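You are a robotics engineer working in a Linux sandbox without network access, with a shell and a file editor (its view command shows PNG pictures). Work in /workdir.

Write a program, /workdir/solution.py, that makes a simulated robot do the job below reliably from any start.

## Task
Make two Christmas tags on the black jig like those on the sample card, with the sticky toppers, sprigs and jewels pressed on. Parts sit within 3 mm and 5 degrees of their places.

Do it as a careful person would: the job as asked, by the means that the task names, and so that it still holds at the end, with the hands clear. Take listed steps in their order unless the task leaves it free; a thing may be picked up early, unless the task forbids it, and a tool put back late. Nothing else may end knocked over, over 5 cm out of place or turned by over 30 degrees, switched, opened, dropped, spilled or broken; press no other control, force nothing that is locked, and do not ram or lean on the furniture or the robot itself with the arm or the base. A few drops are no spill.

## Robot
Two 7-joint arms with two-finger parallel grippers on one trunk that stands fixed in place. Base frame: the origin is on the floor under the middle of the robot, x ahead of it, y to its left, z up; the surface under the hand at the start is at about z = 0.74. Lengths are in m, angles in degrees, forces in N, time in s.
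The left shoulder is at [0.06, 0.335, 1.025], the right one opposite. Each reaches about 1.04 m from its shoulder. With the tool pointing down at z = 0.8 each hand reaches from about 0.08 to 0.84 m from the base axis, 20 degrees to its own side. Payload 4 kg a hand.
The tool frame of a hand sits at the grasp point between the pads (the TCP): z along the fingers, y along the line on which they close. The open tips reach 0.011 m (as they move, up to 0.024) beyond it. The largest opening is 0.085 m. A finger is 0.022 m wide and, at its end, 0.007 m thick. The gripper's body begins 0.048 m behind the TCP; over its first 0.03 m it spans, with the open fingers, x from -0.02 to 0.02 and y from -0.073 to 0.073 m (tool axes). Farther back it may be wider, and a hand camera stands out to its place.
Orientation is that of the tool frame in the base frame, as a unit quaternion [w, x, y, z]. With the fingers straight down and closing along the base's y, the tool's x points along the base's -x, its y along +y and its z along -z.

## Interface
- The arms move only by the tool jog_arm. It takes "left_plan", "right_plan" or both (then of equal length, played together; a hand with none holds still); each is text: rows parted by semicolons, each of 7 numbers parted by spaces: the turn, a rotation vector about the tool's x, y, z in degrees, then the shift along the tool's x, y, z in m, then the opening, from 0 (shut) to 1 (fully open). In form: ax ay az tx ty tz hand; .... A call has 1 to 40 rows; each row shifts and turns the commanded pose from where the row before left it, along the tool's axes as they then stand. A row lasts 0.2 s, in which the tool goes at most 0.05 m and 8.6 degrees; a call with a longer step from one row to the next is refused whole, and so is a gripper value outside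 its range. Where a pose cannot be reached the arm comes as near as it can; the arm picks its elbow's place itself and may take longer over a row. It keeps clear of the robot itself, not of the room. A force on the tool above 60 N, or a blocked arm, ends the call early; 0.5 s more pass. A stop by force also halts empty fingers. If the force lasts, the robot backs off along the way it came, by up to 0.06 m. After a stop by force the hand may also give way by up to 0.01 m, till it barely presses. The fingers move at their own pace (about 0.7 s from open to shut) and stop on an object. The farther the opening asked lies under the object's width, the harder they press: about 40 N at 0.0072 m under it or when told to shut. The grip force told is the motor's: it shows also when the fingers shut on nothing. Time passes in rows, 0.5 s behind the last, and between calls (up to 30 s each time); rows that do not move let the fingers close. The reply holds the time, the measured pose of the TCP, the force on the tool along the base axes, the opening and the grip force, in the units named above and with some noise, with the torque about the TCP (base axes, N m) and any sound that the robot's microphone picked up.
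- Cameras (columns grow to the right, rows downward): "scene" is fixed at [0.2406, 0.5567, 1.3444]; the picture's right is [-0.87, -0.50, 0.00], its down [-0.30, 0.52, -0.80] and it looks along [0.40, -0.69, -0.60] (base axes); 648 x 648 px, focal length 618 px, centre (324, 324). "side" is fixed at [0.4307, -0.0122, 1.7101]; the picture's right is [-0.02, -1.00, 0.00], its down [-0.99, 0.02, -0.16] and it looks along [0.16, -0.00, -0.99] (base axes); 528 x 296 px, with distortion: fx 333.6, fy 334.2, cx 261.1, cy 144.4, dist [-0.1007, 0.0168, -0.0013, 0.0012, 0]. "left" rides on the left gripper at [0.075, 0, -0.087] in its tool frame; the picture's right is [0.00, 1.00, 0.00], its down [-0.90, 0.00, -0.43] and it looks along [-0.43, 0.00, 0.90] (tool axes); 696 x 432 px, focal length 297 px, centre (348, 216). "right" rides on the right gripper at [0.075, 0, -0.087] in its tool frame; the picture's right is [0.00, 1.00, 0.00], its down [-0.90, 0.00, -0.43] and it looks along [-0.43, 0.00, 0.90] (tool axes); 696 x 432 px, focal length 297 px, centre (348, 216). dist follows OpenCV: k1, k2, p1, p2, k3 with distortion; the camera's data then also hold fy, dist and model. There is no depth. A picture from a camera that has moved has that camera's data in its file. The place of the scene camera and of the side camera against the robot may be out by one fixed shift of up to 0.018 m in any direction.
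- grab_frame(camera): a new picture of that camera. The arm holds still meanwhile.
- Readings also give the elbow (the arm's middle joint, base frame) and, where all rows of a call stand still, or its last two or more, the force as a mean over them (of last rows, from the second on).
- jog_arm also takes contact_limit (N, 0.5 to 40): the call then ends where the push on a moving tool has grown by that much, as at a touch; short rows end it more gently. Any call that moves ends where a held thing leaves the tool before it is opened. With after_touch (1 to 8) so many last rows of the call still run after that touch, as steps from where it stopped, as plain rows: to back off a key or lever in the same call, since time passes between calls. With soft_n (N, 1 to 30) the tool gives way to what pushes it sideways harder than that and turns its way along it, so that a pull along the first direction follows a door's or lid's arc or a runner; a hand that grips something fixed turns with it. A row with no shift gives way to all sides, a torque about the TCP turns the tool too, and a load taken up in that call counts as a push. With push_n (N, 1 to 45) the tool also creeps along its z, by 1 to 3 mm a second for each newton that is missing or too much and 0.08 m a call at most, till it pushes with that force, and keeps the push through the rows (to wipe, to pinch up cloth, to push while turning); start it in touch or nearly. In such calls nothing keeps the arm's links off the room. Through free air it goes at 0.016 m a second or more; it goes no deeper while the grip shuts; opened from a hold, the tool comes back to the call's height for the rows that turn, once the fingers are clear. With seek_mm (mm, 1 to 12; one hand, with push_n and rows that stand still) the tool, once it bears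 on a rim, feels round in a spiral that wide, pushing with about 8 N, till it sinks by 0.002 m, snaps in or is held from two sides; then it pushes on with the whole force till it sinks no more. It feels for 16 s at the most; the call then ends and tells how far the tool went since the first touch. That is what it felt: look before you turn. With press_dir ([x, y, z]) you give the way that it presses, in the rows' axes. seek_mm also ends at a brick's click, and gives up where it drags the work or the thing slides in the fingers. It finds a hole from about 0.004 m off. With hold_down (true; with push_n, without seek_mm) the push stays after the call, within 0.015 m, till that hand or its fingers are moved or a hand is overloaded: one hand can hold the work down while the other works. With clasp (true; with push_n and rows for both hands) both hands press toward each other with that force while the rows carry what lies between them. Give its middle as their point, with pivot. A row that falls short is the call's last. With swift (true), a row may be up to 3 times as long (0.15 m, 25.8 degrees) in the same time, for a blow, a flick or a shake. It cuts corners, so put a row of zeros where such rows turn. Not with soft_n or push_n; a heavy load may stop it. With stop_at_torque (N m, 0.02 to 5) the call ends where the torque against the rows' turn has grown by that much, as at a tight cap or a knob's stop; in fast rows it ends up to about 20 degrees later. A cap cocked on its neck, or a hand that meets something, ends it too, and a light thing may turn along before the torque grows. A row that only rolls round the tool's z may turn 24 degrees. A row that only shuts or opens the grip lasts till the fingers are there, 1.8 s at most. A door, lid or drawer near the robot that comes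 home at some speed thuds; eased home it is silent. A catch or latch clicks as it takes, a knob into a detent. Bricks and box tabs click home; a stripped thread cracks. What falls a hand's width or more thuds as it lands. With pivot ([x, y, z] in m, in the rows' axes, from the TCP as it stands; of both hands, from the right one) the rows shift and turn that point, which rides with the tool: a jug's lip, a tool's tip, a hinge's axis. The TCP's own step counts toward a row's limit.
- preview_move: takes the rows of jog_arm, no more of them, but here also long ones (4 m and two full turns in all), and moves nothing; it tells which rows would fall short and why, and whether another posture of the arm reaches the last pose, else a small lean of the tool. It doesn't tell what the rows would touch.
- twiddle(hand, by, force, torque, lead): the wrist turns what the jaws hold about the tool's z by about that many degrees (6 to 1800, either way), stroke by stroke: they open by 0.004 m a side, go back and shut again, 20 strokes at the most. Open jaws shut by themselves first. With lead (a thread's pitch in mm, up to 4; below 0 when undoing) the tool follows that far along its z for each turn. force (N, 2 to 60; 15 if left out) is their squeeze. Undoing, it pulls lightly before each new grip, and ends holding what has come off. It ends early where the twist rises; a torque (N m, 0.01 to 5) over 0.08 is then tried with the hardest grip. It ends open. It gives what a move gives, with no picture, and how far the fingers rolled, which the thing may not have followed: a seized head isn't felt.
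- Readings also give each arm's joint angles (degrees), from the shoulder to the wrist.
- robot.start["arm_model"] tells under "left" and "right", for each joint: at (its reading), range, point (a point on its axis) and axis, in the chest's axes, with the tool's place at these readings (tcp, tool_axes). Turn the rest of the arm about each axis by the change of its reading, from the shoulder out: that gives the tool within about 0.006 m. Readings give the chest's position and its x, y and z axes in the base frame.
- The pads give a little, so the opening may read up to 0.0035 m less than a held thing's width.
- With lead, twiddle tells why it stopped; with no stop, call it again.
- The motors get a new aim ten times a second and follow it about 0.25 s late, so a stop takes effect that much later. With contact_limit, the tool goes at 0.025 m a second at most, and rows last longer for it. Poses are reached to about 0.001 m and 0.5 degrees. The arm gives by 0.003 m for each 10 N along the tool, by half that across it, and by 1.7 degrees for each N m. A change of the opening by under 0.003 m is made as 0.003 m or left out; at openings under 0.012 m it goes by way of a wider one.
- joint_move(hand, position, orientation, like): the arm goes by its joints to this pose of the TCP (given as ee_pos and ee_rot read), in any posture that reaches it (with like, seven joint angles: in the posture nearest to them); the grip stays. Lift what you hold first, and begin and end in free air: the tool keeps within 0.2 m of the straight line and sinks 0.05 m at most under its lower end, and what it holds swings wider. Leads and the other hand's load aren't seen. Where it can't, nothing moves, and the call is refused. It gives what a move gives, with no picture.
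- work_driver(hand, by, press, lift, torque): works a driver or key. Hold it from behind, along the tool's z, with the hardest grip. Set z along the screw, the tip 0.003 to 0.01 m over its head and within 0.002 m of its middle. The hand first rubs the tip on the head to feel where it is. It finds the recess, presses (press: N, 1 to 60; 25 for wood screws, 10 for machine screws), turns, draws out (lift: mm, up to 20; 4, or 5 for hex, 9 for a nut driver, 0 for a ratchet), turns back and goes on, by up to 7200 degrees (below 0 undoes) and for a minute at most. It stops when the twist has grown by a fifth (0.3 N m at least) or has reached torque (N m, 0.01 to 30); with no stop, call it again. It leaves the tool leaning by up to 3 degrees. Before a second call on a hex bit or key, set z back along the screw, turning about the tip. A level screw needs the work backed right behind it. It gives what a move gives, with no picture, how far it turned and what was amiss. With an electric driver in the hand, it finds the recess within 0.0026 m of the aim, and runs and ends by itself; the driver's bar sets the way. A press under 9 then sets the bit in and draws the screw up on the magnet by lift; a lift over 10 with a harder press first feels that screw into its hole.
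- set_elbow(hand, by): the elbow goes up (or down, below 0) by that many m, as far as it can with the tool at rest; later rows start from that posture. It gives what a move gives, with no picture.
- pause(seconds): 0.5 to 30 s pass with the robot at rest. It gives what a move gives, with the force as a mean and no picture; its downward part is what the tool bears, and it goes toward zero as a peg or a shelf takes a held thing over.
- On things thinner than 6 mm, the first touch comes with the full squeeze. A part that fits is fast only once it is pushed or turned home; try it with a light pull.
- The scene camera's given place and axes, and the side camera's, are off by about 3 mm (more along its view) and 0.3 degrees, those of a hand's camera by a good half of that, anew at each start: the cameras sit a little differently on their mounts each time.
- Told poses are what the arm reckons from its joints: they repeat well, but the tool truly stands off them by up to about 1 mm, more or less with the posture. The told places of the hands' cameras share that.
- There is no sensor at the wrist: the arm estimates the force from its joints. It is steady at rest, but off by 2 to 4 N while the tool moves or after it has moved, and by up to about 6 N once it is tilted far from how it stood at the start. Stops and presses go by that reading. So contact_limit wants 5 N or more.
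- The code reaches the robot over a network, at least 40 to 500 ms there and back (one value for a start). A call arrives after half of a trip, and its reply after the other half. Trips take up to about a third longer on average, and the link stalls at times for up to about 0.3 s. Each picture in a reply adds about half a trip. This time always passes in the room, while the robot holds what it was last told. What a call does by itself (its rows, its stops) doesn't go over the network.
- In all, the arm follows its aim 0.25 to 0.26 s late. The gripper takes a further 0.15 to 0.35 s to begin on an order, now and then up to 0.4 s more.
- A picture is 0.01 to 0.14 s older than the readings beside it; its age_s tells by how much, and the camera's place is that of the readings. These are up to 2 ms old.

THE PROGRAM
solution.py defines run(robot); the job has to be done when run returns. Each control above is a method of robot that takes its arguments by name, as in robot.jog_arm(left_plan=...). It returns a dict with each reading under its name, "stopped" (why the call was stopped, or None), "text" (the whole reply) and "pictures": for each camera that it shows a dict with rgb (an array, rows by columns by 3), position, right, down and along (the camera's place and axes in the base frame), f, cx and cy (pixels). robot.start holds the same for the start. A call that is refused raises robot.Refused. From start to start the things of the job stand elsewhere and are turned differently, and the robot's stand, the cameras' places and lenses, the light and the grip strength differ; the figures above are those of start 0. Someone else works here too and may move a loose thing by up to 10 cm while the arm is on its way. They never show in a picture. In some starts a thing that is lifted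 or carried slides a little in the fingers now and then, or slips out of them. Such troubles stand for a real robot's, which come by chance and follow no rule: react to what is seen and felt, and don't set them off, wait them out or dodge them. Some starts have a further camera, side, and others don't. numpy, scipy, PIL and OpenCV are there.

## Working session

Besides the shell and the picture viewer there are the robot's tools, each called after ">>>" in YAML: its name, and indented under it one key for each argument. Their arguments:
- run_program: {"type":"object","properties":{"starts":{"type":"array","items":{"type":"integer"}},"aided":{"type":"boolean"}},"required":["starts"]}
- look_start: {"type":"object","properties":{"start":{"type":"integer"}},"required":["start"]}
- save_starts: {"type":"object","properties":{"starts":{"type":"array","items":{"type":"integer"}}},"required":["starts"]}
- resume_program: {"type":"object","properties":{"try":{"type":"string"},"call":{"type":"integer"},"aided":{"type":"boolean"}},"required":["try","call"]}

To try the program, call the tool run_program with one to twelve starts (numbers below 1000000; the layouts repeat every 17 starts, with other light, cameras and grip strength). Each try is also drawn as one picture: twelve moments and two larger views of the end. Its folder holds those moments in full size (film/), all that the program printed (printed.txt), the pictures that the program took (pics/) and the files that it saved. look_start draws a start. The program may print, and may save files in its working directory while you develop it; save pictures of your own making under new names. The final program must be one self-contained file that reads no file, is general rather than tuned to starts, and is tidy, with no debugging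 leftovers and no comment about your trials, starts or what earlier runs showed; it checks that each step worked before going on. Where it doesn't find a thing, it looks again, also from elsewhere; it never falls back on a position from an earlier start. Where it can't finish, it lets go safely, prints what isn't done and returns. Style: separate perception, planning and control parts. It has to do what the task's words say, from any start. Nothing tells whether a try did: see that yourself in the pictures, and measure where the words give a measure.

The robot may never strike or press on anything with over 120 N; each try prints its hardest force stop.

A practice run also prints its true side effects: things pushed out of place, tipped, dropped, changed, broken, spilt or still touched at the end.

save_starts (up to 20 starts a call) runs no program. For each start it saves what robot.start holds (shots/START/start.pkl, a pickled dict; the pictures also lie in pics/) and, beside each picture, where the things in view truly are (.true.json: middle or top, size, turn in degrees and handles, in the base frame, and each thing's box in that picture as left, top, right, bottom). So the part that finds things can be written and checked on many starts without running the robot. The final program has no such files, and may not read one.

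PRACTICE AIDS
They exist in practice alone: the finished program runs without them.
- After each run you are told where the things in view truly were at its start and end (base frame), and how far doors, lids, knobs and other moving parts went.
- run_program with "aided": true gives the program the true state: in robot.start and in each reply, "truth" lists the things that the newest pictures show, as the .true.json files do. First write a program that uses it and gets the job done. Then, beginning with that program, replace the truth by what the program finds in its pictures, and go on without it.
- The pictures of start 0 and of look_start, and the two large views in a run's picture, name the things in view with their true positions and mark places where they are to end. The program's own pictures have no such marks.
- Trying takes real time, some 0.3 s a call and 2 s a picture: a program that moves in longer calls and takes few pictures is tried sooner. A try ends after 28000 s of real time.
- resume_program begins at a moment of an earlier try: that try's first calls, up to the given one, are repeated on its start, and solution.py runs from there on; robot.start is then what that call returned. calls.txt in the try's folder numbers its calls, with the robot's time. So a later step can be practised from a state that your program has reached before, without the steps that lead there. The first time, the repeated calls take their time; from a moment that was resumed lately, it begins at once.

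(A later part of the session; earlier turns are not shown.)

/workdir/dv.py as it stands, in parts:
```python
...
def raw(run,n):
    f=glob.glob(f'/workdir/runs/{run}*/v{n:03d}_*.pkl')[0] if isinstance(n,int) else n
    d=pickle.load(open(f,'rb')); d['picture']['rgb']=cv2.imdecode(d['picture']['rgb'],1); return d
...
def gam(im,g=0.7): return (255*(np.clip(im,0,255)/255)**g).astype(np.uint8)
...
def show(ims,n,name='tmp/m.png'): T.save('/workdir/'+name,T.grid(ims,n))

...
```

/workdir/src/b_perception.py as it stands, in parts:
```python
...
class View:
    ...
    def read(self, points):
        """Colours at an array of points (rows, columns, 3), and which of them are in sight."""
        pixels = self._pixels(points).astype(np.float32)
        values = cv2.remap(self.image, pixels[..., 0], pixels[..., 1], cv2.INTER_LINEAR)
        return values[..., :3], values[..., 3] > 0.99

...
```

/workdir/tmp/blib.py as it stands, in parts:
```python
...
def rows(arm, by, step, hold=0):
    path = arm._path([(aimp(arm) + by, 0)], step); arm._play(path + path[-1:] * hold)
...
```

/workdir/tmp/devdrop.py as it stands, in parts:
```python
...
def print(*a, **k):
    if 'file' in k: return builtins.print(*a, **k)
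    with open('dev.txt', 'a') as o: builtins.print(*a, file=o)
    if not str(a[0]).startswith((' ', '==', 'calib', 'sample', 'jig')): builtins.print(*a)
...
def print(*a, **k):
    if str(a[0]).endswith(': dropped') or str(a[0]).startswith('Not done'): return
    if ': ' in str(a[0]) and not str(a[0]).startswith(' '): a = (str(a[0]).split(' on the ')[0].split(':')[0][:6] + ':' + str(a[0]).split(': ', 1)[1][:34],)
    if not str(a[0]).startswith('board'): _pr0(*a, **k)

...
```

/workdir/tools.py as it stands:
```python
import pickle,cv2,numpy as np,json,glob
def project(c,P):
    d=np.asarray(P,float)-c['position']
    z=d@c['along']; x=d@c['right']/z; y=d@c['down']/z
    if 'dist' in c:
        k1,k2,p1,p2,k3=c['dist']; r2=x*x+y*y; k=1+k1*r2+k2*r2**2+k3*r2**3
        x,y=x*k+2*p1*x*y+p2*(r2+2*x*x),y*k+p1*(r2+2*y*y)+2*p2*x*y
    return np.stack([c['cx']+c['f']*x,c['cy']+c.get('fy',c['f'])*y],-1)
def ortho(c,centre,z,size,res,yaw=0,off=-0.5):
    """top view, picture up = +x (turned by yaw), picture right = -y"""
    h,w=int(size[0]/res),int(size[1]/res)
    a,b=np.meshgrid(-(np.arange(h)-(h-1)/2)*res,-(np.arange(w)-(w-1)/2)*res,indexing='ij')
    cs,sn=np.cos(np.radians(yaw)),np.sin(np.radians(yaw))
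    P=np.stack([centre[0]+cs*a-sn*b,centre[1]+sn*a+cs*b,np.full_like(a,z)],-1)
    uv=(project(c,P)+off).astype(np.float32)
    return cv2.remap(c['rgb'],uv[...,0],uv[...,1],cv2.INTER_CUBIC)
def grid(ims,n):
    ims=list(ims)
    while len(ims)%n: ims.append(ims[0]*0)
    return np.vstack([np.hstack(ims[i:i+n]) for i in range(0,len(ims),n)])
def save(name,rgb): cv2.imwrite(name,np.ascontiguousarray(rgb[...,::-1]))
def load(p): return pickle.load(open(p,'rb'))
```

>>> run_program:
  starts: [1,4,10,13,27,30]
  aided: true

```text
start 1: the program ran to its end; ended at 727 s after 469 calls; force stops 0; side effects: none; picture: runs/078_start1/film.png
truly, at the start (base frame, m): thick rainbow tag middle [0.689, 0.242, 0.763], turned -90.0 degrees; white joy topper middle [0.539, 0.209, 0.765], turned -90.0 degrees; fir sprig middle [0.724, 0.171, 0.765], turned -90.0 degrees; berry sprig middle [0.669, 0.17, 0.765], turned -90.0 degrees; silver jewel middle [0.614, 0.169, 0.765], turned -90.0 degrees; thick burgundy tag middle [0.719, -0.196, 0.763], turned -81.0 degrees; gold joy topper middle [0.565, -0.188, 0.765], turned -81.0 degrees; gold jewel middle [0.741, -0.118, 0.765], turned -81.0 degrees; gold jewel middle [0.687, -0.127, 0.765], turned -81.0 degrees; gold jewel middle [0.633, -0.136, 0.765], turned -81.0 degrees; rainbow trimmings board middle [0.624, 0.209, 0.751], turned -90.0 degrees; burgundy trimmings board middle [0.649, -0.174, 0.751], turned -81.0 degrees; letter s block middle [0.595, -0.29, 0.752], turned -85.0 degrees; red album page middle [0.609, 0.38, 0.757], turned -90.0 degrees; letter r block middle [0.595, -0.355, 0.752], turned -88.0 degrees; letter x block middle [0.675, -0.29, 0.752], turned -93.0 degrees
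truly, at the end (base frame, m): thick rainbow tag middle [0.401, 0.15, 0.741], turned -90.0 degrees; white joy topper middle [0.397, 0.15, 0.745], turned -90.0 degrees; fir sprig middle [0.432, 0.153, 0.744], turned -82.0 degrees; berry sprig middle [0.36, 0.158, 0.744], turned -90.0 degrees; silver jewel middle [0.37, 0.131, 0.745], turned 19.0 degrees; thick burgundy tag middle [0.4, -0.152, 0.741], turned -90.0 degrees; gold joy topper middle [0.397, -0.152, 0.745], turned -90.0 degrees; letter r block middle [0.595, -0.355, 0.752], turned -88.0 degrees; red album page middle [0.609, 0.38, 0.757], turned -90.0 degrees; letter s block middle [0.595, -0.29, 0.752], turned -85.0 degrees; red wedge middle [0.675, -0.355, 0.75], turned -90.0 degrees; type holder middle [0.655, -0.48, 0.748], turned -90.0 degrees; gold album cover middle [0.695, 0.38, 0.757], turned -90.0 degrees; letter x block middle [0.675, -0.29, 0.752], turned -93.0 degrees; rainbow trimmings board middle [0.624, 0.209, 0.751], turned -90.0 degrees; page rest middle [0.695, 0.38, 0.748], turned -90.0 degrees
Both tags are made.
END t 646.8 cpu 83 call 435
FINAL thick burgundy tag z [0.756, 0.758] gold j 1.2/1, gold j 2.7, gold j 1.1, gold j 1.2
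BONDS tilt 80 gold t ok, gold j ok, gold j ok, gold j ok
FINAL thick rainbow tag z [0.756, 0.758] white  1.2/0, fir sp 0.4/-1, berry 0.7/0, silver 1.0
BONDS tilt 80 berry  ok, fir sp ok, white  ok, silver ok

start 4: the program ran to its end; ended at 786 s after 481 calls; force stops 0; side effects: none; picture: runs/078_start4/film.png
truly, at the start (base frame, m): thick rainbow tag middle [0.675, 0.081, 0.763], turned -93.0 degrees; white joy topper middle [0.523, 0.055, 0.765], turned -93.0 degrees; fir sprig middle [0.706, 0.008, 0.765], turned -93.0 degrees; berry sprig middle [0.652, 0.01, 0.765], turned -93.0 degrees; silver jewel middle [0.597, 0.012, 0.765], turned -93.0 degrees; thick burgundy tag middle [0.615, -0.358, 0.763], turned -101.0 degrees; gold joy topper middle [0.475, -0.296, 0.765], turned -101.0 degrees; gold jewel middle [0.664, -0.293, 0.765], turned -101.0 degrees; gold jewel middle [0.61, -0.282, 0.765], turned -101.0 degrees; gold jewel middle [0.556, -0.271, 0.765], turned -101.0 degrees; rainbow trimmings board middle [0.608, 0.051, 0.751], turned -93.0 degrees; red album page middle [0.559, 0.23, 0.757], turned -90.0 degrees; gold album cover middle [0.645, 0.23, 0.757], turned -90.0 degrees; page rest middle [0.645, 0.23, 0.748], turned -90.0 degrees; burgundy trimmings board middle [0.558, -0.313, 0.751], turned -101.0 degrees; letter s block middle [0.545, -0.44, 0.752], turned -85.0 degrees
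truly, at the end (base frame, m): thick rainbow tag middle [0.401, 0.151, 0.741], turned -90.0 degrees; white joy topper middle [0.397, 0.151, 0.744], turned -90.0 degrees; fir sprig middle [0.433, 0.154, 0.744], turned -83.0 degrees; berry sprig middle [0.36, 0.16, 0.744], turned -89.0 degrees; silver jewel middle [0.369, 0.132, 0.745], turned -125.0 degrees; thick burgundy tag middle [0.401, -0.15, 0.741], turned -90.0 degrees; gold joy topper middle [0.398, -0.151, 0.744], turned -90.0 degrees; gold jewel middle [0.432, -0.136, 0.745], turned -88.0 degrees; gold jewel middle [0.372, -0.167, 0.745], turned -89.0 degrees; gold jewel middle [0.361, -0.144, 0.745], turned -89.0 degrees; letter s block middle [0.545, -0.44, 0.752], turned -85.0 degrees; burgundy trimmings board middle [0.558, -0.313, 0.751], turned -101.0 degrees; letter r block middle [0.545, -0.505, 0.752], turned -88.0 degrees; red album page middle [0.559, 0.23, 0.757], turned -90.0 degrees; album back middle [0.605, 0.41, 0.751], turned -90.0 degrees; letter x block middle [0.625, -0.44, 0.752], turned -93.0 degrees
Both tags are made.
END t 708.4 cpu 94 call 451
FINAL thick burgundy tag z [0.756, 0.758] gold j 1.2/1, gold j 0.6, gold j 1.0, gold j 1.2
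BONDS tilt 80 gold t ok, gold j ok, gold j ok, gold j ok
FINAL thick rainbow tag z [0.756, 0.758] white  1.2/0, fir sp 1.3/-1, berry 0.7/1, silver 1.0
BONDS tilt 80 berry  ok, fir sp ok, white  ok, silver ok

start 10: the program ran to its end; ended at 986 s after 575 calls; force stops 0; side effects: none; picture: runs/078_start10/film.png
truly, at the start (base frame, m): thick rainbow tag middle [0.74, 0.29, 0.763], turned -90.0 degrees; white joy topper middle [0.589, 0.258, 0.765], turned -90.0 degrees; fir sprig middle [0.774, 0.218, 0.765], turned -90.0 degrees; berry sprig middle [0.719, 0.217, 0.765], turned -90.0 degrees; silver jewel middle [0.664, 0.217, 0.765], turned -90.0 degrees; thick burgundy tag middle [0.713, -0.172, 0.763], turned -99.0 degrees; gold joy topper middle [0.57, -0.117, 0.765], turned -99.0 degrees; gold jewel middle [0.759, -0.105, 0.765], turned -99.0 degrees; gold jewel middle [0.705, -0.097, 0.765], turned -99.0 degrees; gold jewel middle [0.65, -0.089, 0.765], turned -99.0 degrees; rainbow trimmings board middle [0.674, 0.257, 0.751], turned -90.0 degrees; red album page middle [0.559, 0.43, 0.757], turned -90.0 degrees; gold album cover middle [0.645, 0.43, 0.757], turned -90.0 degrees; letter s block middle [0.545, -0.24, 0.752], turned -85.0 degrees; page rest middle [0.645, 0.43, 0.748], turned -90.0 degrees; letter r block middle [0.545, -0.305, 0.752], turned -88.0 degrees
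truly, at the end (base frame, m): thick rainbow tag middle [0.4, 0.151, 0.741], turned -90.0 degrees; white joy topper middle [0.398, 0.151, 0.745], turned -90.0 degrees; fir sprig middle [0.431, 0.155, 0.744], turned -82.0 degrees; berry sprig middle [0.359, 0.16, 0.744], turned -91.0 degrees; silver jewel middle [0.368, 0.132, 0.745], turned 18.0 degrees; thick burgundy tag middle [0.401, -0.15, 0.741], turned -90.0 degrees; gold joy topper middle [0.397, -0.151, 0.744], turned -90.0 degrees; gold jewel middle [0.361, -0.144, 0.745], turned -90.0 degrees; red album page middle [0.559, 0.43, 0.757], turned -90.0 degrees; letter r block middle [0.545, -0.305, 0.752], turned -88.0 degrees; letter s block middle [0.545, -0.24, 0.752], turned -85.0 degrees; type holder middle [0.605, -0.43, 0.748], turned -90.0 degrees; red wedge middle [0.625, -0.305, 0.75], turned -90.0 degrees; page rest middle [0.645, 0.43, 0.748], turned -90.0 degrees; letter x block middle [0.625, -0.24, 0.752], turned -93.0 degrees; rainbow trimmings board middle [0.674, 0.256, 0.751], turned -91.0 degrees
gold jewel CLING followed v105 0.88 TRUE 605 46 z764 yaw 1 tilt 1
gold jewel on the burgundy tag: it clung to the fingers
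gold jewel CLING followed v116 0.88 TRUE 533 37 z765 yaw 1 tilt 1
gold jewel on the burgundy tag: it clung to the fingers
Both tags are made.
END t 900.4 cpu 86 call 543
FINAL thick burgundy tag z [0.756, 0.758] gold j 1.2/1, gold j 1.3, gold j 1.3, gold j 1.9
BONDS tilt 80 gold t ok, gold j ok, gold j ok, gold j ok
FINAL thick rainbow tag z [0.756, 0.758] white  1.6/0, fir sp 0.4/-0, berry 0.7/-1, silver 1.6
BONDS tilt 80 berry  ok, fir sp ok, white  ok, silver ok

start 13: the program ran to its end; ended at 1830 s after 1000 calls; force stops 0; side effects: none; picture: runs/078_start13/film.png
truly, at the start (base frame, m): thick rainbow tag middle [0.748, 0.144, 0.763], turned -92.0 degrees; white joy topper middle [0.597, 0.115, 0.765], turned -92.0 degrees; fir sprig middle [0.781, 0.071, 0.765], turned -92.0 degrees; berry sprig middle [0.726, 0.072, 0.765], turned -92.0 degrees; silver jewel middle [0.671, 0.073, 0.765], turned -92.0 degrees; thick burgundy tag middle [0.707, -0.312, 0.763], turned -92.0 degrees; gold joy topper middle [0.558, -0.274, 0.765], turned -92.0 degrees; gold jewel middle [0.744, -0.241, 0.765], turned -92.0 degrees; gold jewel middle [0.689, -0.239, 0.765], turned -92.0 degrees; gold jewel middle [0.634, -0.237, 0.765], turned -92.0 degrees; burgundy trimmings board middle [0.643, -0.277, 0.751], turned -92.0 degrees; red album page middle [0.659, 0.28, 0.757], turned -90.0 degrees; letter s block middle [0.645, -0.39, 0.752], turned -85.0 degrees; rainbow trimmings board middle [0.682, 0.113, 0.751], turned -92.0 degrees; gold album cover middle [0.745, 0.28, 0.757], turned -90.0 degrees; letter r block middle [0.645, -0.455, 0.752], turned -88.0 degrees
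truly, at the end (base frame, m): thick rainbow tag middle [0.396, 0.158, 0.741], turned -85.0 degrees; white joy topper middle [0.392, 0.158, 0.744], turned -85.0 degrees; fir sprig middle [0.426, 0.164, 0.745], turned -77.0 degrees; berry sprig middle [0.355, 0.163, 0.745], turned -85.0 degrees; silver jewel middle [0.369, 0.153, 0.745], turned -106.0 degrees; thick burgundy tag middle [0.4, -0.15, 0.741], turned -90.0 degrees; gold joy topper middle [0.396, -0.15, 0.744], turned -91.0 degrees; gold jewel middle [0.371, -0.167, 0.745], turned -91.0 degrees; gold jewel middle [0.359, -0.144, 0.745], turned -90.0 degrees; gold jewel middle [0.432, -0.136, 0.745], turned -89.0 degrees; letter s block middle [0.645, -0.39, 0.752], turned -85.0 degrees; letter r block middle [0.645, -0.455, 0.752], turned -88.0 degrees; burgundy trimmings board middle [0.643, -0.277, 0.751], turned -92.0 degrees; red album page middle [0.659, 0.28, 0.757], turned -90.0 degrees; album back middle [0.705, 0.46, 0.751], turned -90.0 degrees; letter x block middle [0.725, -0.39, 0.752], turned -93.0 degrees
silver jewel CLING followed v75 0.50 TRUE 644 -48 z758 yaw 107 tilt 0
silver jewel CLING followed v77 -0.25 TRUE 643 -49 z762 yaw 108 tilt 3
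silver jewel CLING followed v80 -0.25 TRUE 644 -48 z761 yaw 106 tilt 3
silver jewel CLING followed v83 -0.25 TRUE 644 -48 z762 yaw 107 tilt 3
silver jewel CLING followed v86 -0.25 TRUE 644 -49 z761 yaw 106 tilt 4
silver jewel CLING followed v89 -0.25 TRUE 644 -49 z762 yaw 105 tilt 3
silver jewel CLING followed v92 -0.25 TRUE 644 -49 z761 yaw 105 tilt 4
silver jewel CLING followed v95 -0.25 TRUE 644 -49 z763 yaw 106 tilt 0
silver jewel CLING followed v98 -0.25 TRUE 644 -50 z762 yaw 106 tilt 4
silver jewel on the rainbow tag: it clung to the fingers
silver jewel on the rainbow tag: it was not found within reach
silver jewel on the rainbow tag: it was not found within reach
silver jewel on the rainbow tag: it was not found within reach
fir sprig CLING followed v218 -0.25 TRUE 704 -28 z762 yaw 8 tilt 3
fir sprig CLING followed v221 -0.25 TRUE 709 -30 z763 yaw 8 tilt 4
fir sprig on the rainbow tag: it clung to the fingers
gold jewel CLING followed v259 0.75 TRUE 647 -135 z763 yaw 0 tilt 6
gold jewel on the burgundy tag: it clung to the fingers
board (643.0 -276.5 740.0 -2.2)
Not done: silver jewel on the rainbow tag
END t 1755.7 cpu 421 call 967
FINAL thick burgundy tag z [0.756, 0.758] gold j 1.2/1, gold j 1.3, gold j 1.1, gold j 0.8
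BONDS tilt 80 gold t ok, gold j ok, gold j ok, gold j ok
FINAL thick rainbow tag z [0.756, 0.758] white  0.2/0, fir sp 0.7/-0, berry 0.4/0, silver 48.4
BONDS tilt 83 berry  ok, fir sp ok, white  ok
BONDS test broke off: it slipped from the fingers

start 27: the program ran to its end; ended at 1587 s after 826 calls; force stops 0; side effects: none; picture: runs/078_start27/film.png
truly, at the start (base frame, m): thick rainbow tag middle [0.739, 0.29, 0.763], turned -90.0 degrees; white joy topper middle [0.589, 0.258, 0.765], turned -90.0 degrees; fir sprig middle [0.774, 0.218, 0.765], turned -90.0 degrees; berry sprig middle [0.719, 0.217, 0.765], turned -90.0 degrees; silver jewel middle [0.664, 0.217, 0.765], turned -90.0 degrees; thick burgundy tag middle [0.713, -0.172, 0.763], turned -99.0 degrees; gold joy topper middle [0.57, -0.117, 0.765], turned -99.0 degrees; gold jewel middle [0.759, -0.105, 0.765], turned -99.0 degrees; gold jewel middle [0.705, -0.097, 0.765], turned -99.0 degrees; gold jewel middle [0.65, -0.088, 0.765], turned -99.0 degrees; red album page middle [0.559, 0.43, 0.757], turned -90.0 degrees; gold album cover middle [0.645, 0.43, 0.757], turned -90.0 degrees; page rest middle [0.645, 0.43, 0.748], turned -90.0 degrees; type holder middle [0.605, -0.43, 0.748], turned -90.0 degrees; rainbow trimmings board middle [0.674, 0.257, 0.751], turned -90.0 degrees; blue album page middle [0.731, 0.43, 0.757], turned -90.0 degrees
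truly, at the end (base frame, m): thick rainbow tag middle [0.4, 0.151, 0.741], turned -90.0 degrees; white joy topper middle [0.396, 0.152, 0.745], turned -90.0 degrees; fir sprig middle [0.431, 0.154, 0.744], turned -83.0 degrees; berry sprig middle [0.359, 0.161, 0.745], turned -90.0 degrees; silver jewel middle [0.37, 0.132, 0.745], turned 130.0 degrees; thick burgundy tag middle [0.567, -0.02, 0.753], turned -94.0 degrees; gold joy topper middle [0.564, -0.022, 0.757], turned -93.0 degrees; gold jewel middle [0.538, -0.036, 0.754], turned -92.0 degrees; gold jewel middle [0.528, -0.015, 0.762], turned -93.0 degrees; red album page middle [0.559, 0.43, 0.757], turned -90.0 degrees; letter r block middle [0.545, -0.305, 0.752], turned -88.0 degrees; letter s block middle [0.545, -0.24, 0.752], turned -85.0 degrees; type holder middle [0.605, -0.43, 0.748], turned -90.0 degrees; red wedge middle [0.625, -0.305, 0.75], turned -90.0 degrees; gold album cover middle [0.645, 0.43, 0.757], turned -90.0 degrees; page rest middle [0.645, 0.43, 0.748], turned -90.0 degrees
gold jewel on the burgundy tag: it is not in its place
board (654.3 -130.7 740.0 -9.1)
silver jewel on the rainbow tag: it slipped from the fingers
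board (674.0 256.7 740.0 -0.4)
silver jewel on the rainbow tag: the fingers did not close on it
board (674.2 256.7 740.0 -0.4)
fir sprig on the rainbow tag: it is not in its place
board (674.3 256.6 740.0 -0.3)
fir sprig CLING followed v180 0.75 TRUE 606 121 z762 yaw 7 tilt 3
fir sprig on the rainbow tag: it clung to the fingers
Both tags are made.
END t 1522.6 cpu 229 call 800
FINAL thick burgundy tag z [0.756, 0.758] gold j 0.9/1, gold j 0.2, gold j 0.1, gold j 1.9
BONDS test broke off: it slipped from the fingers
FINAL thick rainbow tag z [0.756, 0.758] white  0.2/0, fir sp 0.4/-0, berry 0.7/0, silver 1.3
BONDS tilt 80 berry  ok, fir sp ok, white  ok, silver ok

start 30: the program ran to its end; ended at 1365 s after 815 calls; force stops 0; side effects: none; picture: runs/078_start30/film.png
truly, at the start (base frame, m): thick rainbow tag middle [0.748, 0.144, 0.763], turned -92.0 degrees; white joy topper middle [0.597, 0.115, 0.765], turned -92.0 degrees; fir sprig middle [0.781, 0.071, 0.765], turned -92.0 degrees; berry sprig middle [0.726, 0.072, 0.765], turned -92.0 degrees; silver jewel middle [0.671, 0.073, 0.765], turned -92.0 degrees; thick burgundy tag middle [0.707, -0.312, 0.763], turned -92.0 degrees; gold joy topper middle [0.558, -0.274, 0.765], turned -92.0 degrees; gold jewel middle [0.744, -0.241, 0.765], turned -92.0 degrees; gold jewel middle [0.689, -0.239, 0.765], turned -92.0 degrees; gold jewel middle [0.634, -0.237, 0.765], turned -92.0 degrees; red album page middle [0.659, 0.28, 0.757], turned -90.0 degrees; burgundy trimmings board middle [0.643, -0.277, 0.751], turned -92.0 degrees; rainbow trimmings board middle [0.682, 0.113, 0.751], turned -92.0 degrees; letter s block middle [0.645, -0.39, 0.752], turned -85.0 degrees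; gold album cover middle [0.745, 0.28, 0.757], turned -90.0 degrees; page rest middle [0.745, 0.28, 0.748], turned -90.0 degrees
truly, at the end (base frame, m): thick rainbow tag middle [0.402, 0.151, 0.741], turned -90.0 degrees; white joy topper middle [0.398, 0.15, 0.745], turned -90.0 degrees; fir sprig middle [0.432, 0.154, 0.744], turned -82.0 degrees; berry sprig middle [0.361, 0.16, 0.745], turned -90.0 degrees; silver jewel middle [0.37, 0.132, 0.745], turned 18.0 degrees; thick burgundy tag middle [0.4, -0.15, 0.741], turned -90.0 degrees; gold joy topper middle [0.397, -0.15, 0.745], turned -90.0 degrees; gold jewel middle [0.372, -0.166, 0.745], turned -89.0 degrees; gold jewel middle [0.361, -0.144, 0.745], turned -21.0 degrees; gold jewel middle [0.431, -0.134, 0.745], turned -89.0 degrees; letter s block middle [0.645, -0.39, 0.752], turned -85.0 degrees; letter r block middle [0.645, -0.455, 0.752], turned -88.0 degrees; burgundy trimmings board middle [0.643, -0.279, 0.751], turned -92.0 degrees; red album page middle [0.659, 0.28, 0.757], turned -90.0 degrees; letter x block middle [0.725, -0.39, 0.752], turned -93.0 degrees; red wedge middle [0.725, -0.455, 0.75], turned -90.0 degrees
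fir sprig on the rainbow tag: it slipped from the fingers
board (682.1 112.2 740.0 -1.6)
fir sprig on the rainbow tag: it had to be set straight first
board (682.3 112.3 740.0 -1.6)
gold jewel on the burgundy tag: it slipped from the fingers
board (642.7 -277.9 740.0 -2.3)
gold jewel on the burgundy tag: it had to be set straight first
board (643.5 -277.9 740.0 -2.1)
gold jewel on the burgundy tag: it slipped from the fingers
board (682.7 112.2 740.0 -1.5)
gold jewel on the burgundy tag: it had to be set straight first
board (643.4 -278.2 740.0 -2.1)
fir sprig on the rainbow tag: it is not seen where it was laid
fir sprig on the rainbow tag: it is not seen where it was laid
fir sprig on the rainbow tag: it is not seen where it was laid
fir sprig on the rainbow tag: it is not seen where it was laid
fir sprig on the rainbow tag: it is not seen where it was laid
fir sprig on the rainbow tag: it clung to the fingers
Both tags are made.
END t 1284.9 cpu 174 call 778
FINAL thick burgundy tag z [0.756, 0.758] gold j 0.4/1, gold j 1.6, gold j 0.9, gold j 1.9
BONDS tilt 80 gold t ok, gold j ok, gold j ok, gold j ok
FINAL thick rainbow tag z [0.756, 0.758] white  1.6/0, fir sp 0.4/-0, berry 1.1/0, silver 1.0
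BONDS tilt 80 berry  ok, fir sp ok, white  ok, silver ok
```

```bash
cd /workdir && grep -n "==" runs/078_start13/dev.txt | cut -c1-140 | sed -n 1,40p; awk '/== silver jewel on the rainbow tag PRESS 0/{f=1} f{print; n++} n>75{exit}' runs/078_start13/dev.txt | cut -c1-190
```

```text
15:== burgundy tag LAY 0 (675.6 -117.4 756.0 0.0) t 80.5 cpu 12 call 40
24:== rainbow tag LAY 0 (675.6 -31.4 756.0 0.0) t 124.2 cpu 18 call 64
33:== gold topper on the burgundy tag LAY 0 (672.0 -117.1 758.0 -1.7) t 165.4 cpu 24 call 90
44:== berry sprig on the rainbow tag LAY 0 (634.0 -23.4 758.0 0.4) t 208.1 cpu 30 call 119
56:== fir sprig on the rainbow tag LAY 0 (706.3 -28.2 758.0 8.2) t 250.3 cpu 36 call 147
68:== white topper on the rainbow tag LAY 0 (671.9 -31.4 758.0 0.3) t 290.6 cpu 43 call 178
80:== gold jewel on the burgundy tag LAY 0 (708.1 -103.0 758.0 -0.0) t 324.8 cpu 50 call 201
92:== gold jewel on the burgundy tag LAY 0 (634.5 -110.9 758.0 0.0) t 364.6 cpu 57 call 225
104:== gold jewel on the burgundy tag LAY 0 (647.0 -133.8 758.0 0.1) t 398.7 cpu 64 call 248
116:== silver jewel on the rainbow tag LAY 0 (644.6 -49.7 758.0 0.3) t 434.6 cpu 70 call 273
128:== silver jewel on the rainbow tag PRESS 0 (644.7 -49.7 758.0 0.4) t 478.2 cpu 77 call 300
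157:== silver jewel on the rainbow tag PRESS 1 (644.7 -49.7 758.0 0.4) t 595.4 cpu 78 call 388
190:== silver jewel on the rainbow tag LAY 4 (643.8 -49.9 758.0 0.0) t 825.0 cpu 178 call 487
221:== silver jewel on the rainbow tag LAY 7 (643.9 -49.6 758.0 -0.0) t 1071.6 cpu 289 call 579
253:== white topper on the rainbow tag PRESS 0 (670.5 -32.1 758.0 -0.0) t 1330.6 cpu 400 call 680
261:== fir sprig on the rainbow tag PRESS 0 (706.1 -27.4 758.0 7.8) t 1379.3 cpu 402 call 699
291:== white topper on the rainbow tag PRESS 0 (671.0 -30.6 758.0 -0.1) t 1501.0 cpu 405 call 786
298:== fir sprig on the rainbow tag PRESS 1 (704.9 -27.4 758.0 7.9) t 1522.5 cpu 406 call 802
307:== berry sprig on the rainbow tag PRESS 0 (633.3 -22.2 758.0 0.1) t 1548.7 cpu 408 call 819
314:== gold jewel on the burgundy tag PRESS 0 (646.8 -134.0 758.0 -0.2) t 1574.2 cpu 409 call 835
322:== gold jewel on the burgundy tag PRESS 1 (646.8 -134.0 758.0 -0.2) t 1611.3 cpu 409 call 860
341:== gold jewel on the burgundy tag PRESS 1 (646.7 -134.4 758.0 -1.4) t 1670.1 cpu 418 call 899
350:== gold jewel on the burgundy tag PRESS 0 (633.9 -111.0 758.0 -1.3) t 1690.9 cpu 419 call 918
357:== gold jewel on the burgundy tag PRESS 0 (706.9 -104.6 758.0 -1.1) t 1707.5 cpu 419 call 932
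366:== gold topper on the burgundy tag PRESS 0 (670.2 -117.7 758.0 -1.2) t 1729.8 cpu 420 call 950
== silver jewel on the rainbow tag PRESS 0 (644.7 -49.7 758.0 0.4) t 478.2 cpu 77 call 300
      track v73 silver jewel rel (0.4 0.2 0.0 0.0) abs (644.6 -49.6 758.0 0.4) q 1.00 TRUE 644 -50 z758 yaw 109 tilt 0
   press F [ 1.4 -1.3  5. ] calls 3 dz -2.0 (645.5 -51.7 785.5 120.5) pitch -0 w 10.9 call 311
silver jewel CLING followed v75 0.50 TRUE 644 -48 z758 yaw 107 tilt 0
   press F [2.1 0.5 7.4] calls 1 dz -0.3 (646.4 -51.2 788.4 120.5) pitch -0 w 0.0 call 317
silver jewel CLING followed v77 -0.25 TRUE 643 -49 z762 yaw 108 tilt 3
      track v78 silver jewel rel (5.9 -9.0 0.0 0.0) abs (650.5 -58.6 758.0 0.4) q 0.09 TRUE 644 -49 z792 yaw 107 tilt 0
   press F [ 0.2 -0.2  8.9] calls 2 dz -0.6 (646.0 -51.9 788.1 120.5) pitch -0 w 0.0 call 326
silver jewel CLING followed v80 -0.25 TRUE 644 -48 z761 yaw 106 tilt 3
      track v81 silver jewel rel (5.8 -6.5 0.0 0.0) abs (650.4 -56.0 758.0 0.4) q 0.04 TRUE 644 -50 z791 yaw 107 tilt 15
   press F [0.1 1.3 8.1] calls 1 dz -0.2 (646.4 -51.9 788.5 120.3) pitch -0 w 0.0 call 335
silver jewel CLING followed v83 -0.25 TRUE 644 -48 z762 yaw 107 tilt 3
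      track v84 silver jewel rel (2.9 -7.1 0.0 0.0) abs (647.5 -56.7 758.0 0.4) q 0.04 TRUE 644 -49 z792 yaw 106 tilt 0
   press F [1.3 0.3 8.9] calls 1 dz -0.6 (646.0 -52.1 788.1 120.4) pitch -0 w 0.0 call 343
silver jewel CLING followed v86 -0.25 TRUE 644 -49 z761 yaw 106 tilt 4
      track v87 silver jewel rel (6.0 -5.9 0.0 0.0) abs (650.6 -55.4 758.0 0.4) q 0.05 TRUE 645 -50 z790 yaw 106 tilt 24
   press F [-0.1  0.7  8.9] calls 2 dz -0.3 (646.6 -51.8 788.4 120.4) pitch -0 w 0.0 call 353
silver jewel CLING followed v89 -0.25 TRUE 644 -49 z762 yaw 105 tilt 3
      track v90 silver jewel rel (5.7 -7.0 0.0 0.0) abs (650.3 -56.6 758.0 0.4) q 0.04 TRUE 644 -49 z792 yaw 105 tilt 0
   press F [ 0.9 -0.7  8.1] calls 2 dz -0.6 (646.3 -52.2 788.1 120.4) pitch -0 w 0.0 call 362
silver jewel CLING followed v92 -0.25 TRUE 644 -49 z761 yaw 105 tilt 4
      track v93 silver jewel rel (-2.5 -6.2 0.0 0.0) abs (642.2 -55.8 758.0 0.4) q 0.01 TRUE 644 -50 z790 yaw 105 tilt 15
   press F [-0.2  0.7  8.2] calls 1 dz -0.5 (646.4 -52.3 788.2 120.5) pitch -0 w 0.0 call 371
silver jewel CLING followed v95 -0.25 TRUE 644 -49 z763 yaw 106 tilt 0
      track v96 silver jewel rel (1.7 -7.0 0.0 0.0) abs (646.3 -56.6 758.0 0.4) q 0.02 TRUE 644 -49 z793 yaw 106 tilt 0
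   press F [-0.4  1.6  9.9] calls 2 dz -0.6 (645.9 -52.1 788.1 120.5) pitch -0 w 0.0 call 380
silver jewel CLING followed v98 -0.25 TRUE 644 -50 z762 yaw 106 tilt 4
      track v99 silver jewel rel (6.1 -7.4 0.0 0.0) abs (650.8 -56.9 758.0 0.4) q 0.06 TRUE 645 -51 z792 yaw 106 tilt 24
silver jewel on the rainbow tag: it clung to the fingers
== silver jewel on the rainbow tag PRESS 1 (644.7 -49.7 758.0 0.4) t 595.4 cpu 78 call 388
      track v100 rainbow tag rel (-0.9 -0.6 0.0 0.0) abs (674.7 -32.0 756.0 0.0) q 0.87 freez 1.9 TRUE 675 -32 z756 yaw 0 tilt 0
      track v101 rainbow tag rel (-0.6 -0.9 0.0 -0.1) abs (675.0 -32.3 756.0 -0.1) q 0.97 freez 2.0 TRUE 675 -32 z756 yaw 0 tilt 0
      track v102 rainbow tag rel (-1.0 -0.6 0.0 -0.0) abs (674.6 -32.0 756.0 -0.0) q 0.90 freez 1.8 TRUE 675 -32 z756 yaw 0 tilt 0
      track v102 silver jewel rel (5.6 -5.2 0.0 0.0) abs (648.7 -55.0 758.0 -0.0) q 0.04 TRUE 690 35 z808 yaw -14 tilt 3
      track v103 rainbow tag rel (-0.4 -0.7 0.0 0.0) abs (675.2 -32.1 756.0 0.0) q 0.98 freez 1.4 TRUE 675 -32 z756 yaw 0 tilt 0
      track v103 silver jewel rel (-5.7 5.4 0.0 0.0) abs (638.1 -44.5 758.0 0.0) q 0.00 TRUE 627 -86 z808 yaw 167 tilt 3
   inspect False call 396
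      locate v107 Mirror (650.6 -56.5 752.9 0.0) tilt 0 0 q 0.05 0.09 0.05 side False TRUE 662 4 z798 yaw -13 tilt 3
      locate v107 MirrorBack False TRUE 662 4 z798 yaw -13 tilt 3
   examine v107 (657.1 -38.4 762.0 -1.9) -> None
      locate v112 Mirror (724.2 -6.6 756.0 0.0) tilt 0 0 q 0.26 0.24 0.11 side True TRUE 741 56 z798 yaw -30 tilt 11
      locate v112 MirrorBack (737.1 9.8 739.3 0.0) tilt 0 0 q 0.21 0.14 0.61 side False TRUE 741 56 z798 yaw -30 tilt 11
   examine v112 (734.7 12.7 762.0 -1.9) -> None
      locate v116 Mirror (922.3 327.9 752.9 0.0) tilt 0 0 q 0.14 0.10 0.09 side True TRUE 918 356 z798 yaw -29 tilt 25
      locate v116 MirrorBack (921.6 327.9 750.4 0.0) tilt 0 0 q 0.14 0.07 0.09 side True TRUE 918 356 z798 yaw -29 tilt 25
   examine v116 (931.8 312.0 762.0 -1.9) -> None
      locate v120 Mirror (806.8 229.2 755.3 0.0) tilt 0 0 q 0.11 0.10 0.09 side True TRUE 817 274 z798 yaw -39 tilt 12
      locate v120 MirrorBack (806.8 228.9 751.8 0.0) tilt 0 0 q 0.10 0.05 0.05 side True TRUE 817 274 z798 yaw -39 tilt 12
   examine v120 (810.2 230.9 751.0 -1.9) -> None
      locate v124 Mirror False TRUE 817 12 z798 yaw -33 tilt 26
      locate v124 MirrorBack False TRUE 817 12 z798 yaw -33 tilt 26
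   examine v124 (818.8 -37.9 762.0 -1.9) -> None
      locate v127 Mirror False TRUE 712 5 z798 yaw -33 tilt 12
      locate v127 MirrorBack False TRUE 712 5 z798 yaw -33 tilt 12
   examine v127 (705.1 -38.9 751.0 -1.9) -> None
      locate v131 Mirror (727.5 -9.3 757.1 0.0) tilt 0 0 q 0.22 0.19 0.06 side True TRUE 737 51 z798 yaw -43 tilt 13
      locate v131 MirrorBack (737.1 9.9 739.0 0.0) tilt 0 0 q 0.43 0.12 0.59 side False TRUE 737 51 z798 yaw -43 tilt 13
   examine v131 (730.6 7.7 751.0 -1.9) -> None
      locate v135 Mirror (722.0 -144.8 754.7 0.0) tilt 0 0 q 0.15 0.17 0.09 side True TRUE 731 -105 z798 yaw -38 tilt 26
      locate v135 MirrorBack (737.2 -158.6 741.1 0.0) tilt 0 0 q 0.61 0.59 0.61 side False TRUE 731 -105 z798 yaw -38 tilt 26
   examine v135 (733.3 -158.4 762.0 -1.9) -> None
silver jewel on the rainbow tag: it was not found within reach
== silver jewel on the rainbow tag LAY 4 (643.8 -49.9 758.0 0.0) t 825.0 cpu 178 call 487
      track v137 rainbow tag rel (-1.0 -0.6 0.0 -0.1) abs (674.5 -32.0 756.0 -0.1) q 0.86 freez 1.9 TRUE 675 -32 z756 yaw 0 tilt 0
      track v138 rainbow tag rel (-0.5 -0.9 0.0 -0.1) abs (675.1 -32.4 756.0 -0.1) q 0.98 freez 1.1 TRUE 675 -32 z756 yaw 0 tilt 0
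      track v138 silver jewel rel (-5.5 5.5 0.0 0.0) abs (638.1 -44.6 758.0 -0.1) q 0.00 TRUE 615 -37 z807 yaw 49 tilt 7
      track v139 rainbow tag rel (-0.8 -0.8 0.0 -0.0) abs (674.8 -32.3 756.0 -0.0) q 0.93 freez 1.8 TRUE 675 -32 z756 yaw 0 tilt 0
      track v139 silver jewel rel (5.4 -5.1 0.0 0.0) abs (648.8 -55.1 758.0 -0.0) q 0.04 TRUE 689 36 z807 yaw -40 tilt 7
      track v140 rainbow tag rel (-0.2 -0.4 0.0 -0.0) abs (675.3 -31.8 756.0 -0.0) q 0.96 freez 1.3 TRUE 675 -32 z756 yaw 0 tilt 0
      track v140 silver jewel rel (3.9 -5.8 0.0 0.0) abs (647.8 -55.4 758.0 -0.0) q 0.03 TRUE 625 -86 z807 yaw 141 tilt 7
   inspect False call 496
      locate v144 Mirror (650.2 -56.3 753.0 0.0) tilt 0 0 q 0.04 0.05 0.04 side False TRUE 660 5 z797 yaw -39 tilt 7
      locate v144 MirrorBack False TRUE 660 5 z797 yaw -39 tilt 7
   examine v144 (657.0 -38.4 762.0 -1.9) -> None
      locate v150 Mirror (850.2 317.6 754.9 0.0) tilt 0 0 q 0.29 0.35 0.35 side True TRUE 854 340 z797 yaw -46 tilt 17
      locate v150 MirrorBack (866.7 315.2 749.8 0.0) tilt 0 0 q 0.09 0.07 0.10 side True TRUE 854 340 z797 yaw -46 tilt 17
```

```bash
cd /workdir && cat dv.py
```

```text
import sys,glob,pickle; sys.path.insert(0,'/workdir')
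from main import *
import tools as T
def raw(run,n):
    f=glob.glob(f'/workdir/runs/{run}*/v{n:03d}_*.pkl')[0] if isinstance(n,int) else n
    d=pickle.load(open(f,'rb')); d['picture']['rgb']=cv2.imdecode(d['picture']['rgb'],1); return d
def view(run,n,mount=None):
    d=raw(run,n); v=View(d['picture'],d['tool'],d['width'],d['mount'] if mount is None else mount,d.get('gains',np.ones(3))); v.d=d; return v
def fmt(p): return '(%.1f %.1f %.1f %.1f)'%(*(np.array(p[:3])*1e3),np.degrees(p[3]))
def gam(im,g=0.7): return (255*(np.clip(im,0,255)/255)**g).astype(np.uint8)
def crop(v,c,z,r=0.02,n=300):
    t=np.linspace(r,-r,n); x,y=np.meshgrid(c[0]+t,c[1]+t,indexing='ij')
    rgb,seen=v.read(np.dstack([x,y,np.full_like(x,z)])); rgb=gam(rgb); rgb[~seen]//=2; return np.ascontiguousarray(rgb)
def show(ims,n,name='tmp/m.png'): T.save('/workdir/'+name,T.grid(ims,n))

NAMES={'berry sprig': 'berry', 'fir sprig': 'fir sprig', 'white topper': 'white joy', 'gold topper': 'gold joy', 'silver jewel': 'silver jewel', 'gold jewel': 'gold jewel', 'rainbow tag': 'thick rainbow', 'burgundy tag': 'thick burgundy'}
SH={s.name:s for s in LOOSE_SHAPES}
def files(run,who=''): return sorted(glob.glob(f'/workdir/runs/{run}*/v???_{who}*.pkl'))
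def shape_of(d): return SH[d['task'].split(' on ')[0]]
def trues(d,shape):
    return [(np.r_[t['centre'][:2],t['centre'][2]-shape.height/2,np.radians(t['yaw']+90)],t) for t in d['truth'] or [] if NAMES[shape.name] in t['name']]
def nearest(d,shape,p):
    c=trues(d,shape); return min(c,key=lambda t:apart(t[0],p)) if c else (None,None)
```

```bash
cd /workdir && cat > tmp/clingstat.py <<'EOF'
import glob,re,sys,collections
lo=int(sys.argv[1])
tot=collections.Counter(); rows=[]
for f in sorted(glob.glob('/workdir/runs/*/dev.txt')):
    r=f.split('/')[-2]
    if int(r[:3])<lo: continue
    blocks=open(f).read().split('\n== ')
    for b in blocks[1:]:
        h=b.split('\n')[0]
        if 'PRESS' not in h: continue
        name=h.split(' on ')[0]
        n=len(re.findall('press F',b))
        if n==0: continue
        tot[name]+=1
        if n>1 or 'CLING' in b:
            fol=re.findall(r'followed v\d+ (\S+) ?(?:TRUE \S+ \S+ z(\d+) yaw \S+ tilt (\d+))?',b)
            rows.append((r,name,n,' '.join('%s/%s/%s'%x for x in fol)))
print(tot)
for r in rows: print(*r)
EOF
./py tmp/clingstat.py 50
```

```text
Counter({'gold jewel': 54, 'fir sprig': 24, 'white topper': 22, 'silver jewel': 21, 'berry sprig': 18, 'gold topper': 14})
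054_start17 fir sprig 2 1.00/762/3 0.12/758/0
054_start17 gold jewel 9 0.75/761/179 -0.25/756/140 -0.25/758/4 -0.25/758/4 -0.25/758/4 -0.25/758/4 -0.25/758/0 -0.25/758/0 -0.25/758/0
054_start20 gold jewel 2 0.88/766/0 -0.25/758/0
054_start26 fir sprig 2 1.00/762/3 0.12/758/0
065_start27 fir sprig 2 0.88/762/3 0.12/758/0
065_start27 gold jewel 1 -0.12/759/4
065_start29 fir sprig 2 1.25/758/0 0.12/758/0
065_start30 berry sprig 2 1.00/762/3 0.00/758/0
065_start30 berry sprig 2 0.88/762/3 0.00/758/0
078_start10 gold jewel 2 0.88/764/1 -0.25/758/0
078_start10 gold jewel 2 0.88/765/1 -0.25/758/0
078_start13 silver jewel 9 0.50/758/0 -0.25/762/3 -0.25/761/3 -0.25/762/3 -0.25/761/4 -0.25/762/3 -0.25/761/4 -0.25/763/0 -0.25/762/4
078_start13 fir sprig 9 -0.25/758/0 -0.25/762/3 -0.25/763/4 -0.25/758/0 -0.25/758/0 -0.25/758/0 -0.25/758/0 -0.25/758/0 -0.25/758/0
078_start13 gold jewel 2 0.75/763/6 -0.25/758/0
078_start27 fir sprig 2 0.75/762/3 0.12/758/0
078_start30 fir sprig 4 -0.25/758/0 -0.25/758/0 -0.25/758/0 -0.25/758/0
```

```bash
cd /workdir && cat > tmp/s1.py <<'EOF'
from dv import *
ims=[]
for n in (73,74,75,76,77,78,79,80,81,86,87,100):
    d=raw('078_start13',n); im=d['picture']['rgb']
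    c=im[150:400,223:473]; c=cv2.resize(gam(c.astype(float)),(330,330),interpolation=cv2.INTER_CUBIC)
    cv2.putText(c,str(n),(5,20),0,.6,(255,255,0),2); ims.append(c)
show(ims,4)
EOF
./py tmp/s1.py; sed -n 300,345p runs/078_start13/log.txt | awk '$1>=303 && $1<=326' | cut -c1-170; awk '$1>=303 && $1<=326' runs/078_start13/log.txt | cut -c1-170
```

```text
304 486.2 left 5 - [-0.0, -0.4, 30.5] [0.6458, -0.0521, 0.7906] F [0.1, 0.7, 0.3] w 0.0101 0.1 
305 487.1 left 1 G [-0.3, -0.2, 1.2] [0.6459, -0.0514, 0.79] F [0.2, -0.2, 0.7] w 0.0101 0.1 
306 487.9 left 1 G [0.2, 0.1, 0.4] [0.6457, -0.0515, 0.7901] F [0.3, -0.2, 0.7] w 0.0101 0.1 
307 488.7 left 1 G [0.2, -0.0, 0.5] [0.6456, -0.0524, 0.7887] F [0.0, 0.6, 0.5] w 0.0101 0.1 
308 489.5 left 1 G [-0.3, -0.4, -0.5] [0.6469, -0.051, 0.7892] F [0.3, -0.2, 0.3] w 0.0101 0.0 
309 491.3 left 6 - [-1.0, 0.5, 6.3] [0.6457, -0.0519, 0.7853] F [0.6, -0.8, 2.5] w 0.0105 0.3 
310 492.8 left 4 - [-0.6, 0.3, 2.4] [0.6456, -0.0519, 0.785] F [1.4, -0.6, 4.3] w 0.0109 1.2 
311 494.0 left 3 - [-0.3, 0.1, 1.1] [0.6455, -0.0517, 0.7849] F [1.7, -1.5, 5.3] w 0.0109 1.7 
313 499.8 left 25 - [1.9, -0.9, -11.9] [0.6467, -0.0514, 0.7915] F [0.1, -1.1, -0.7] w 0.0101 0.2 
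315 501.0 left 2 - [0.2, 0.5, 2.2] [0.6466, -0.0512, 0.7892] F [0.5, 0.1, -0.7] w 0.0101 0.0 
316 502.2 left 1 - [0.0, 0.0, 0.0] [0.6467, -0.0513, 0.7895] F [0.5, 0.1, -0.6] w 0.0 25.5 
317 504.2 left 7 - [-1.6, 0.8, 8.0] [0.6464, -0.0512, 0.7878] F [2.6, 0.6, 6.8] w 0.0 20.6 
319 507.1 left 10 - [1.6, -0.8, -11.0] [0.6459, -0.0523, 0.7922] F [-0.5, -0.4, 0.6] w 0.0 25.1 
321 508.5 left 3 - [0.0, 0.0, -29.6] [0.6467, -0.0518, 0.8224] F [0.4, 0.5, -0.5] w 0.0 21.5 
323 511.3 left 10 - [0.0, 0.0, 32.6] [0.6462, -0.0518, 0.7889] F [-0.7, 0.5, 0.7] w 0.0 21.1 
324 512.1 left 1 - [0.0, 0.0, 0.0] [0.6463, -0.0519, 0.7893] F [-0.7, 0.5, 0.8] w 0.0 20.9 
325 514.2 left 7 - [-1.6, 0.8, 7.8] [0.6461, -0.0519, 0.7876] F [-1.4, 0.1, 7.3] w 0.0 20.8 
326 515.6 left 4 - [-0.5, 0.2, 1.9] [0.646, -0.0519, 0.7875] F [-0.5, 0.3, 9.7] w 0.0 21.0 
```

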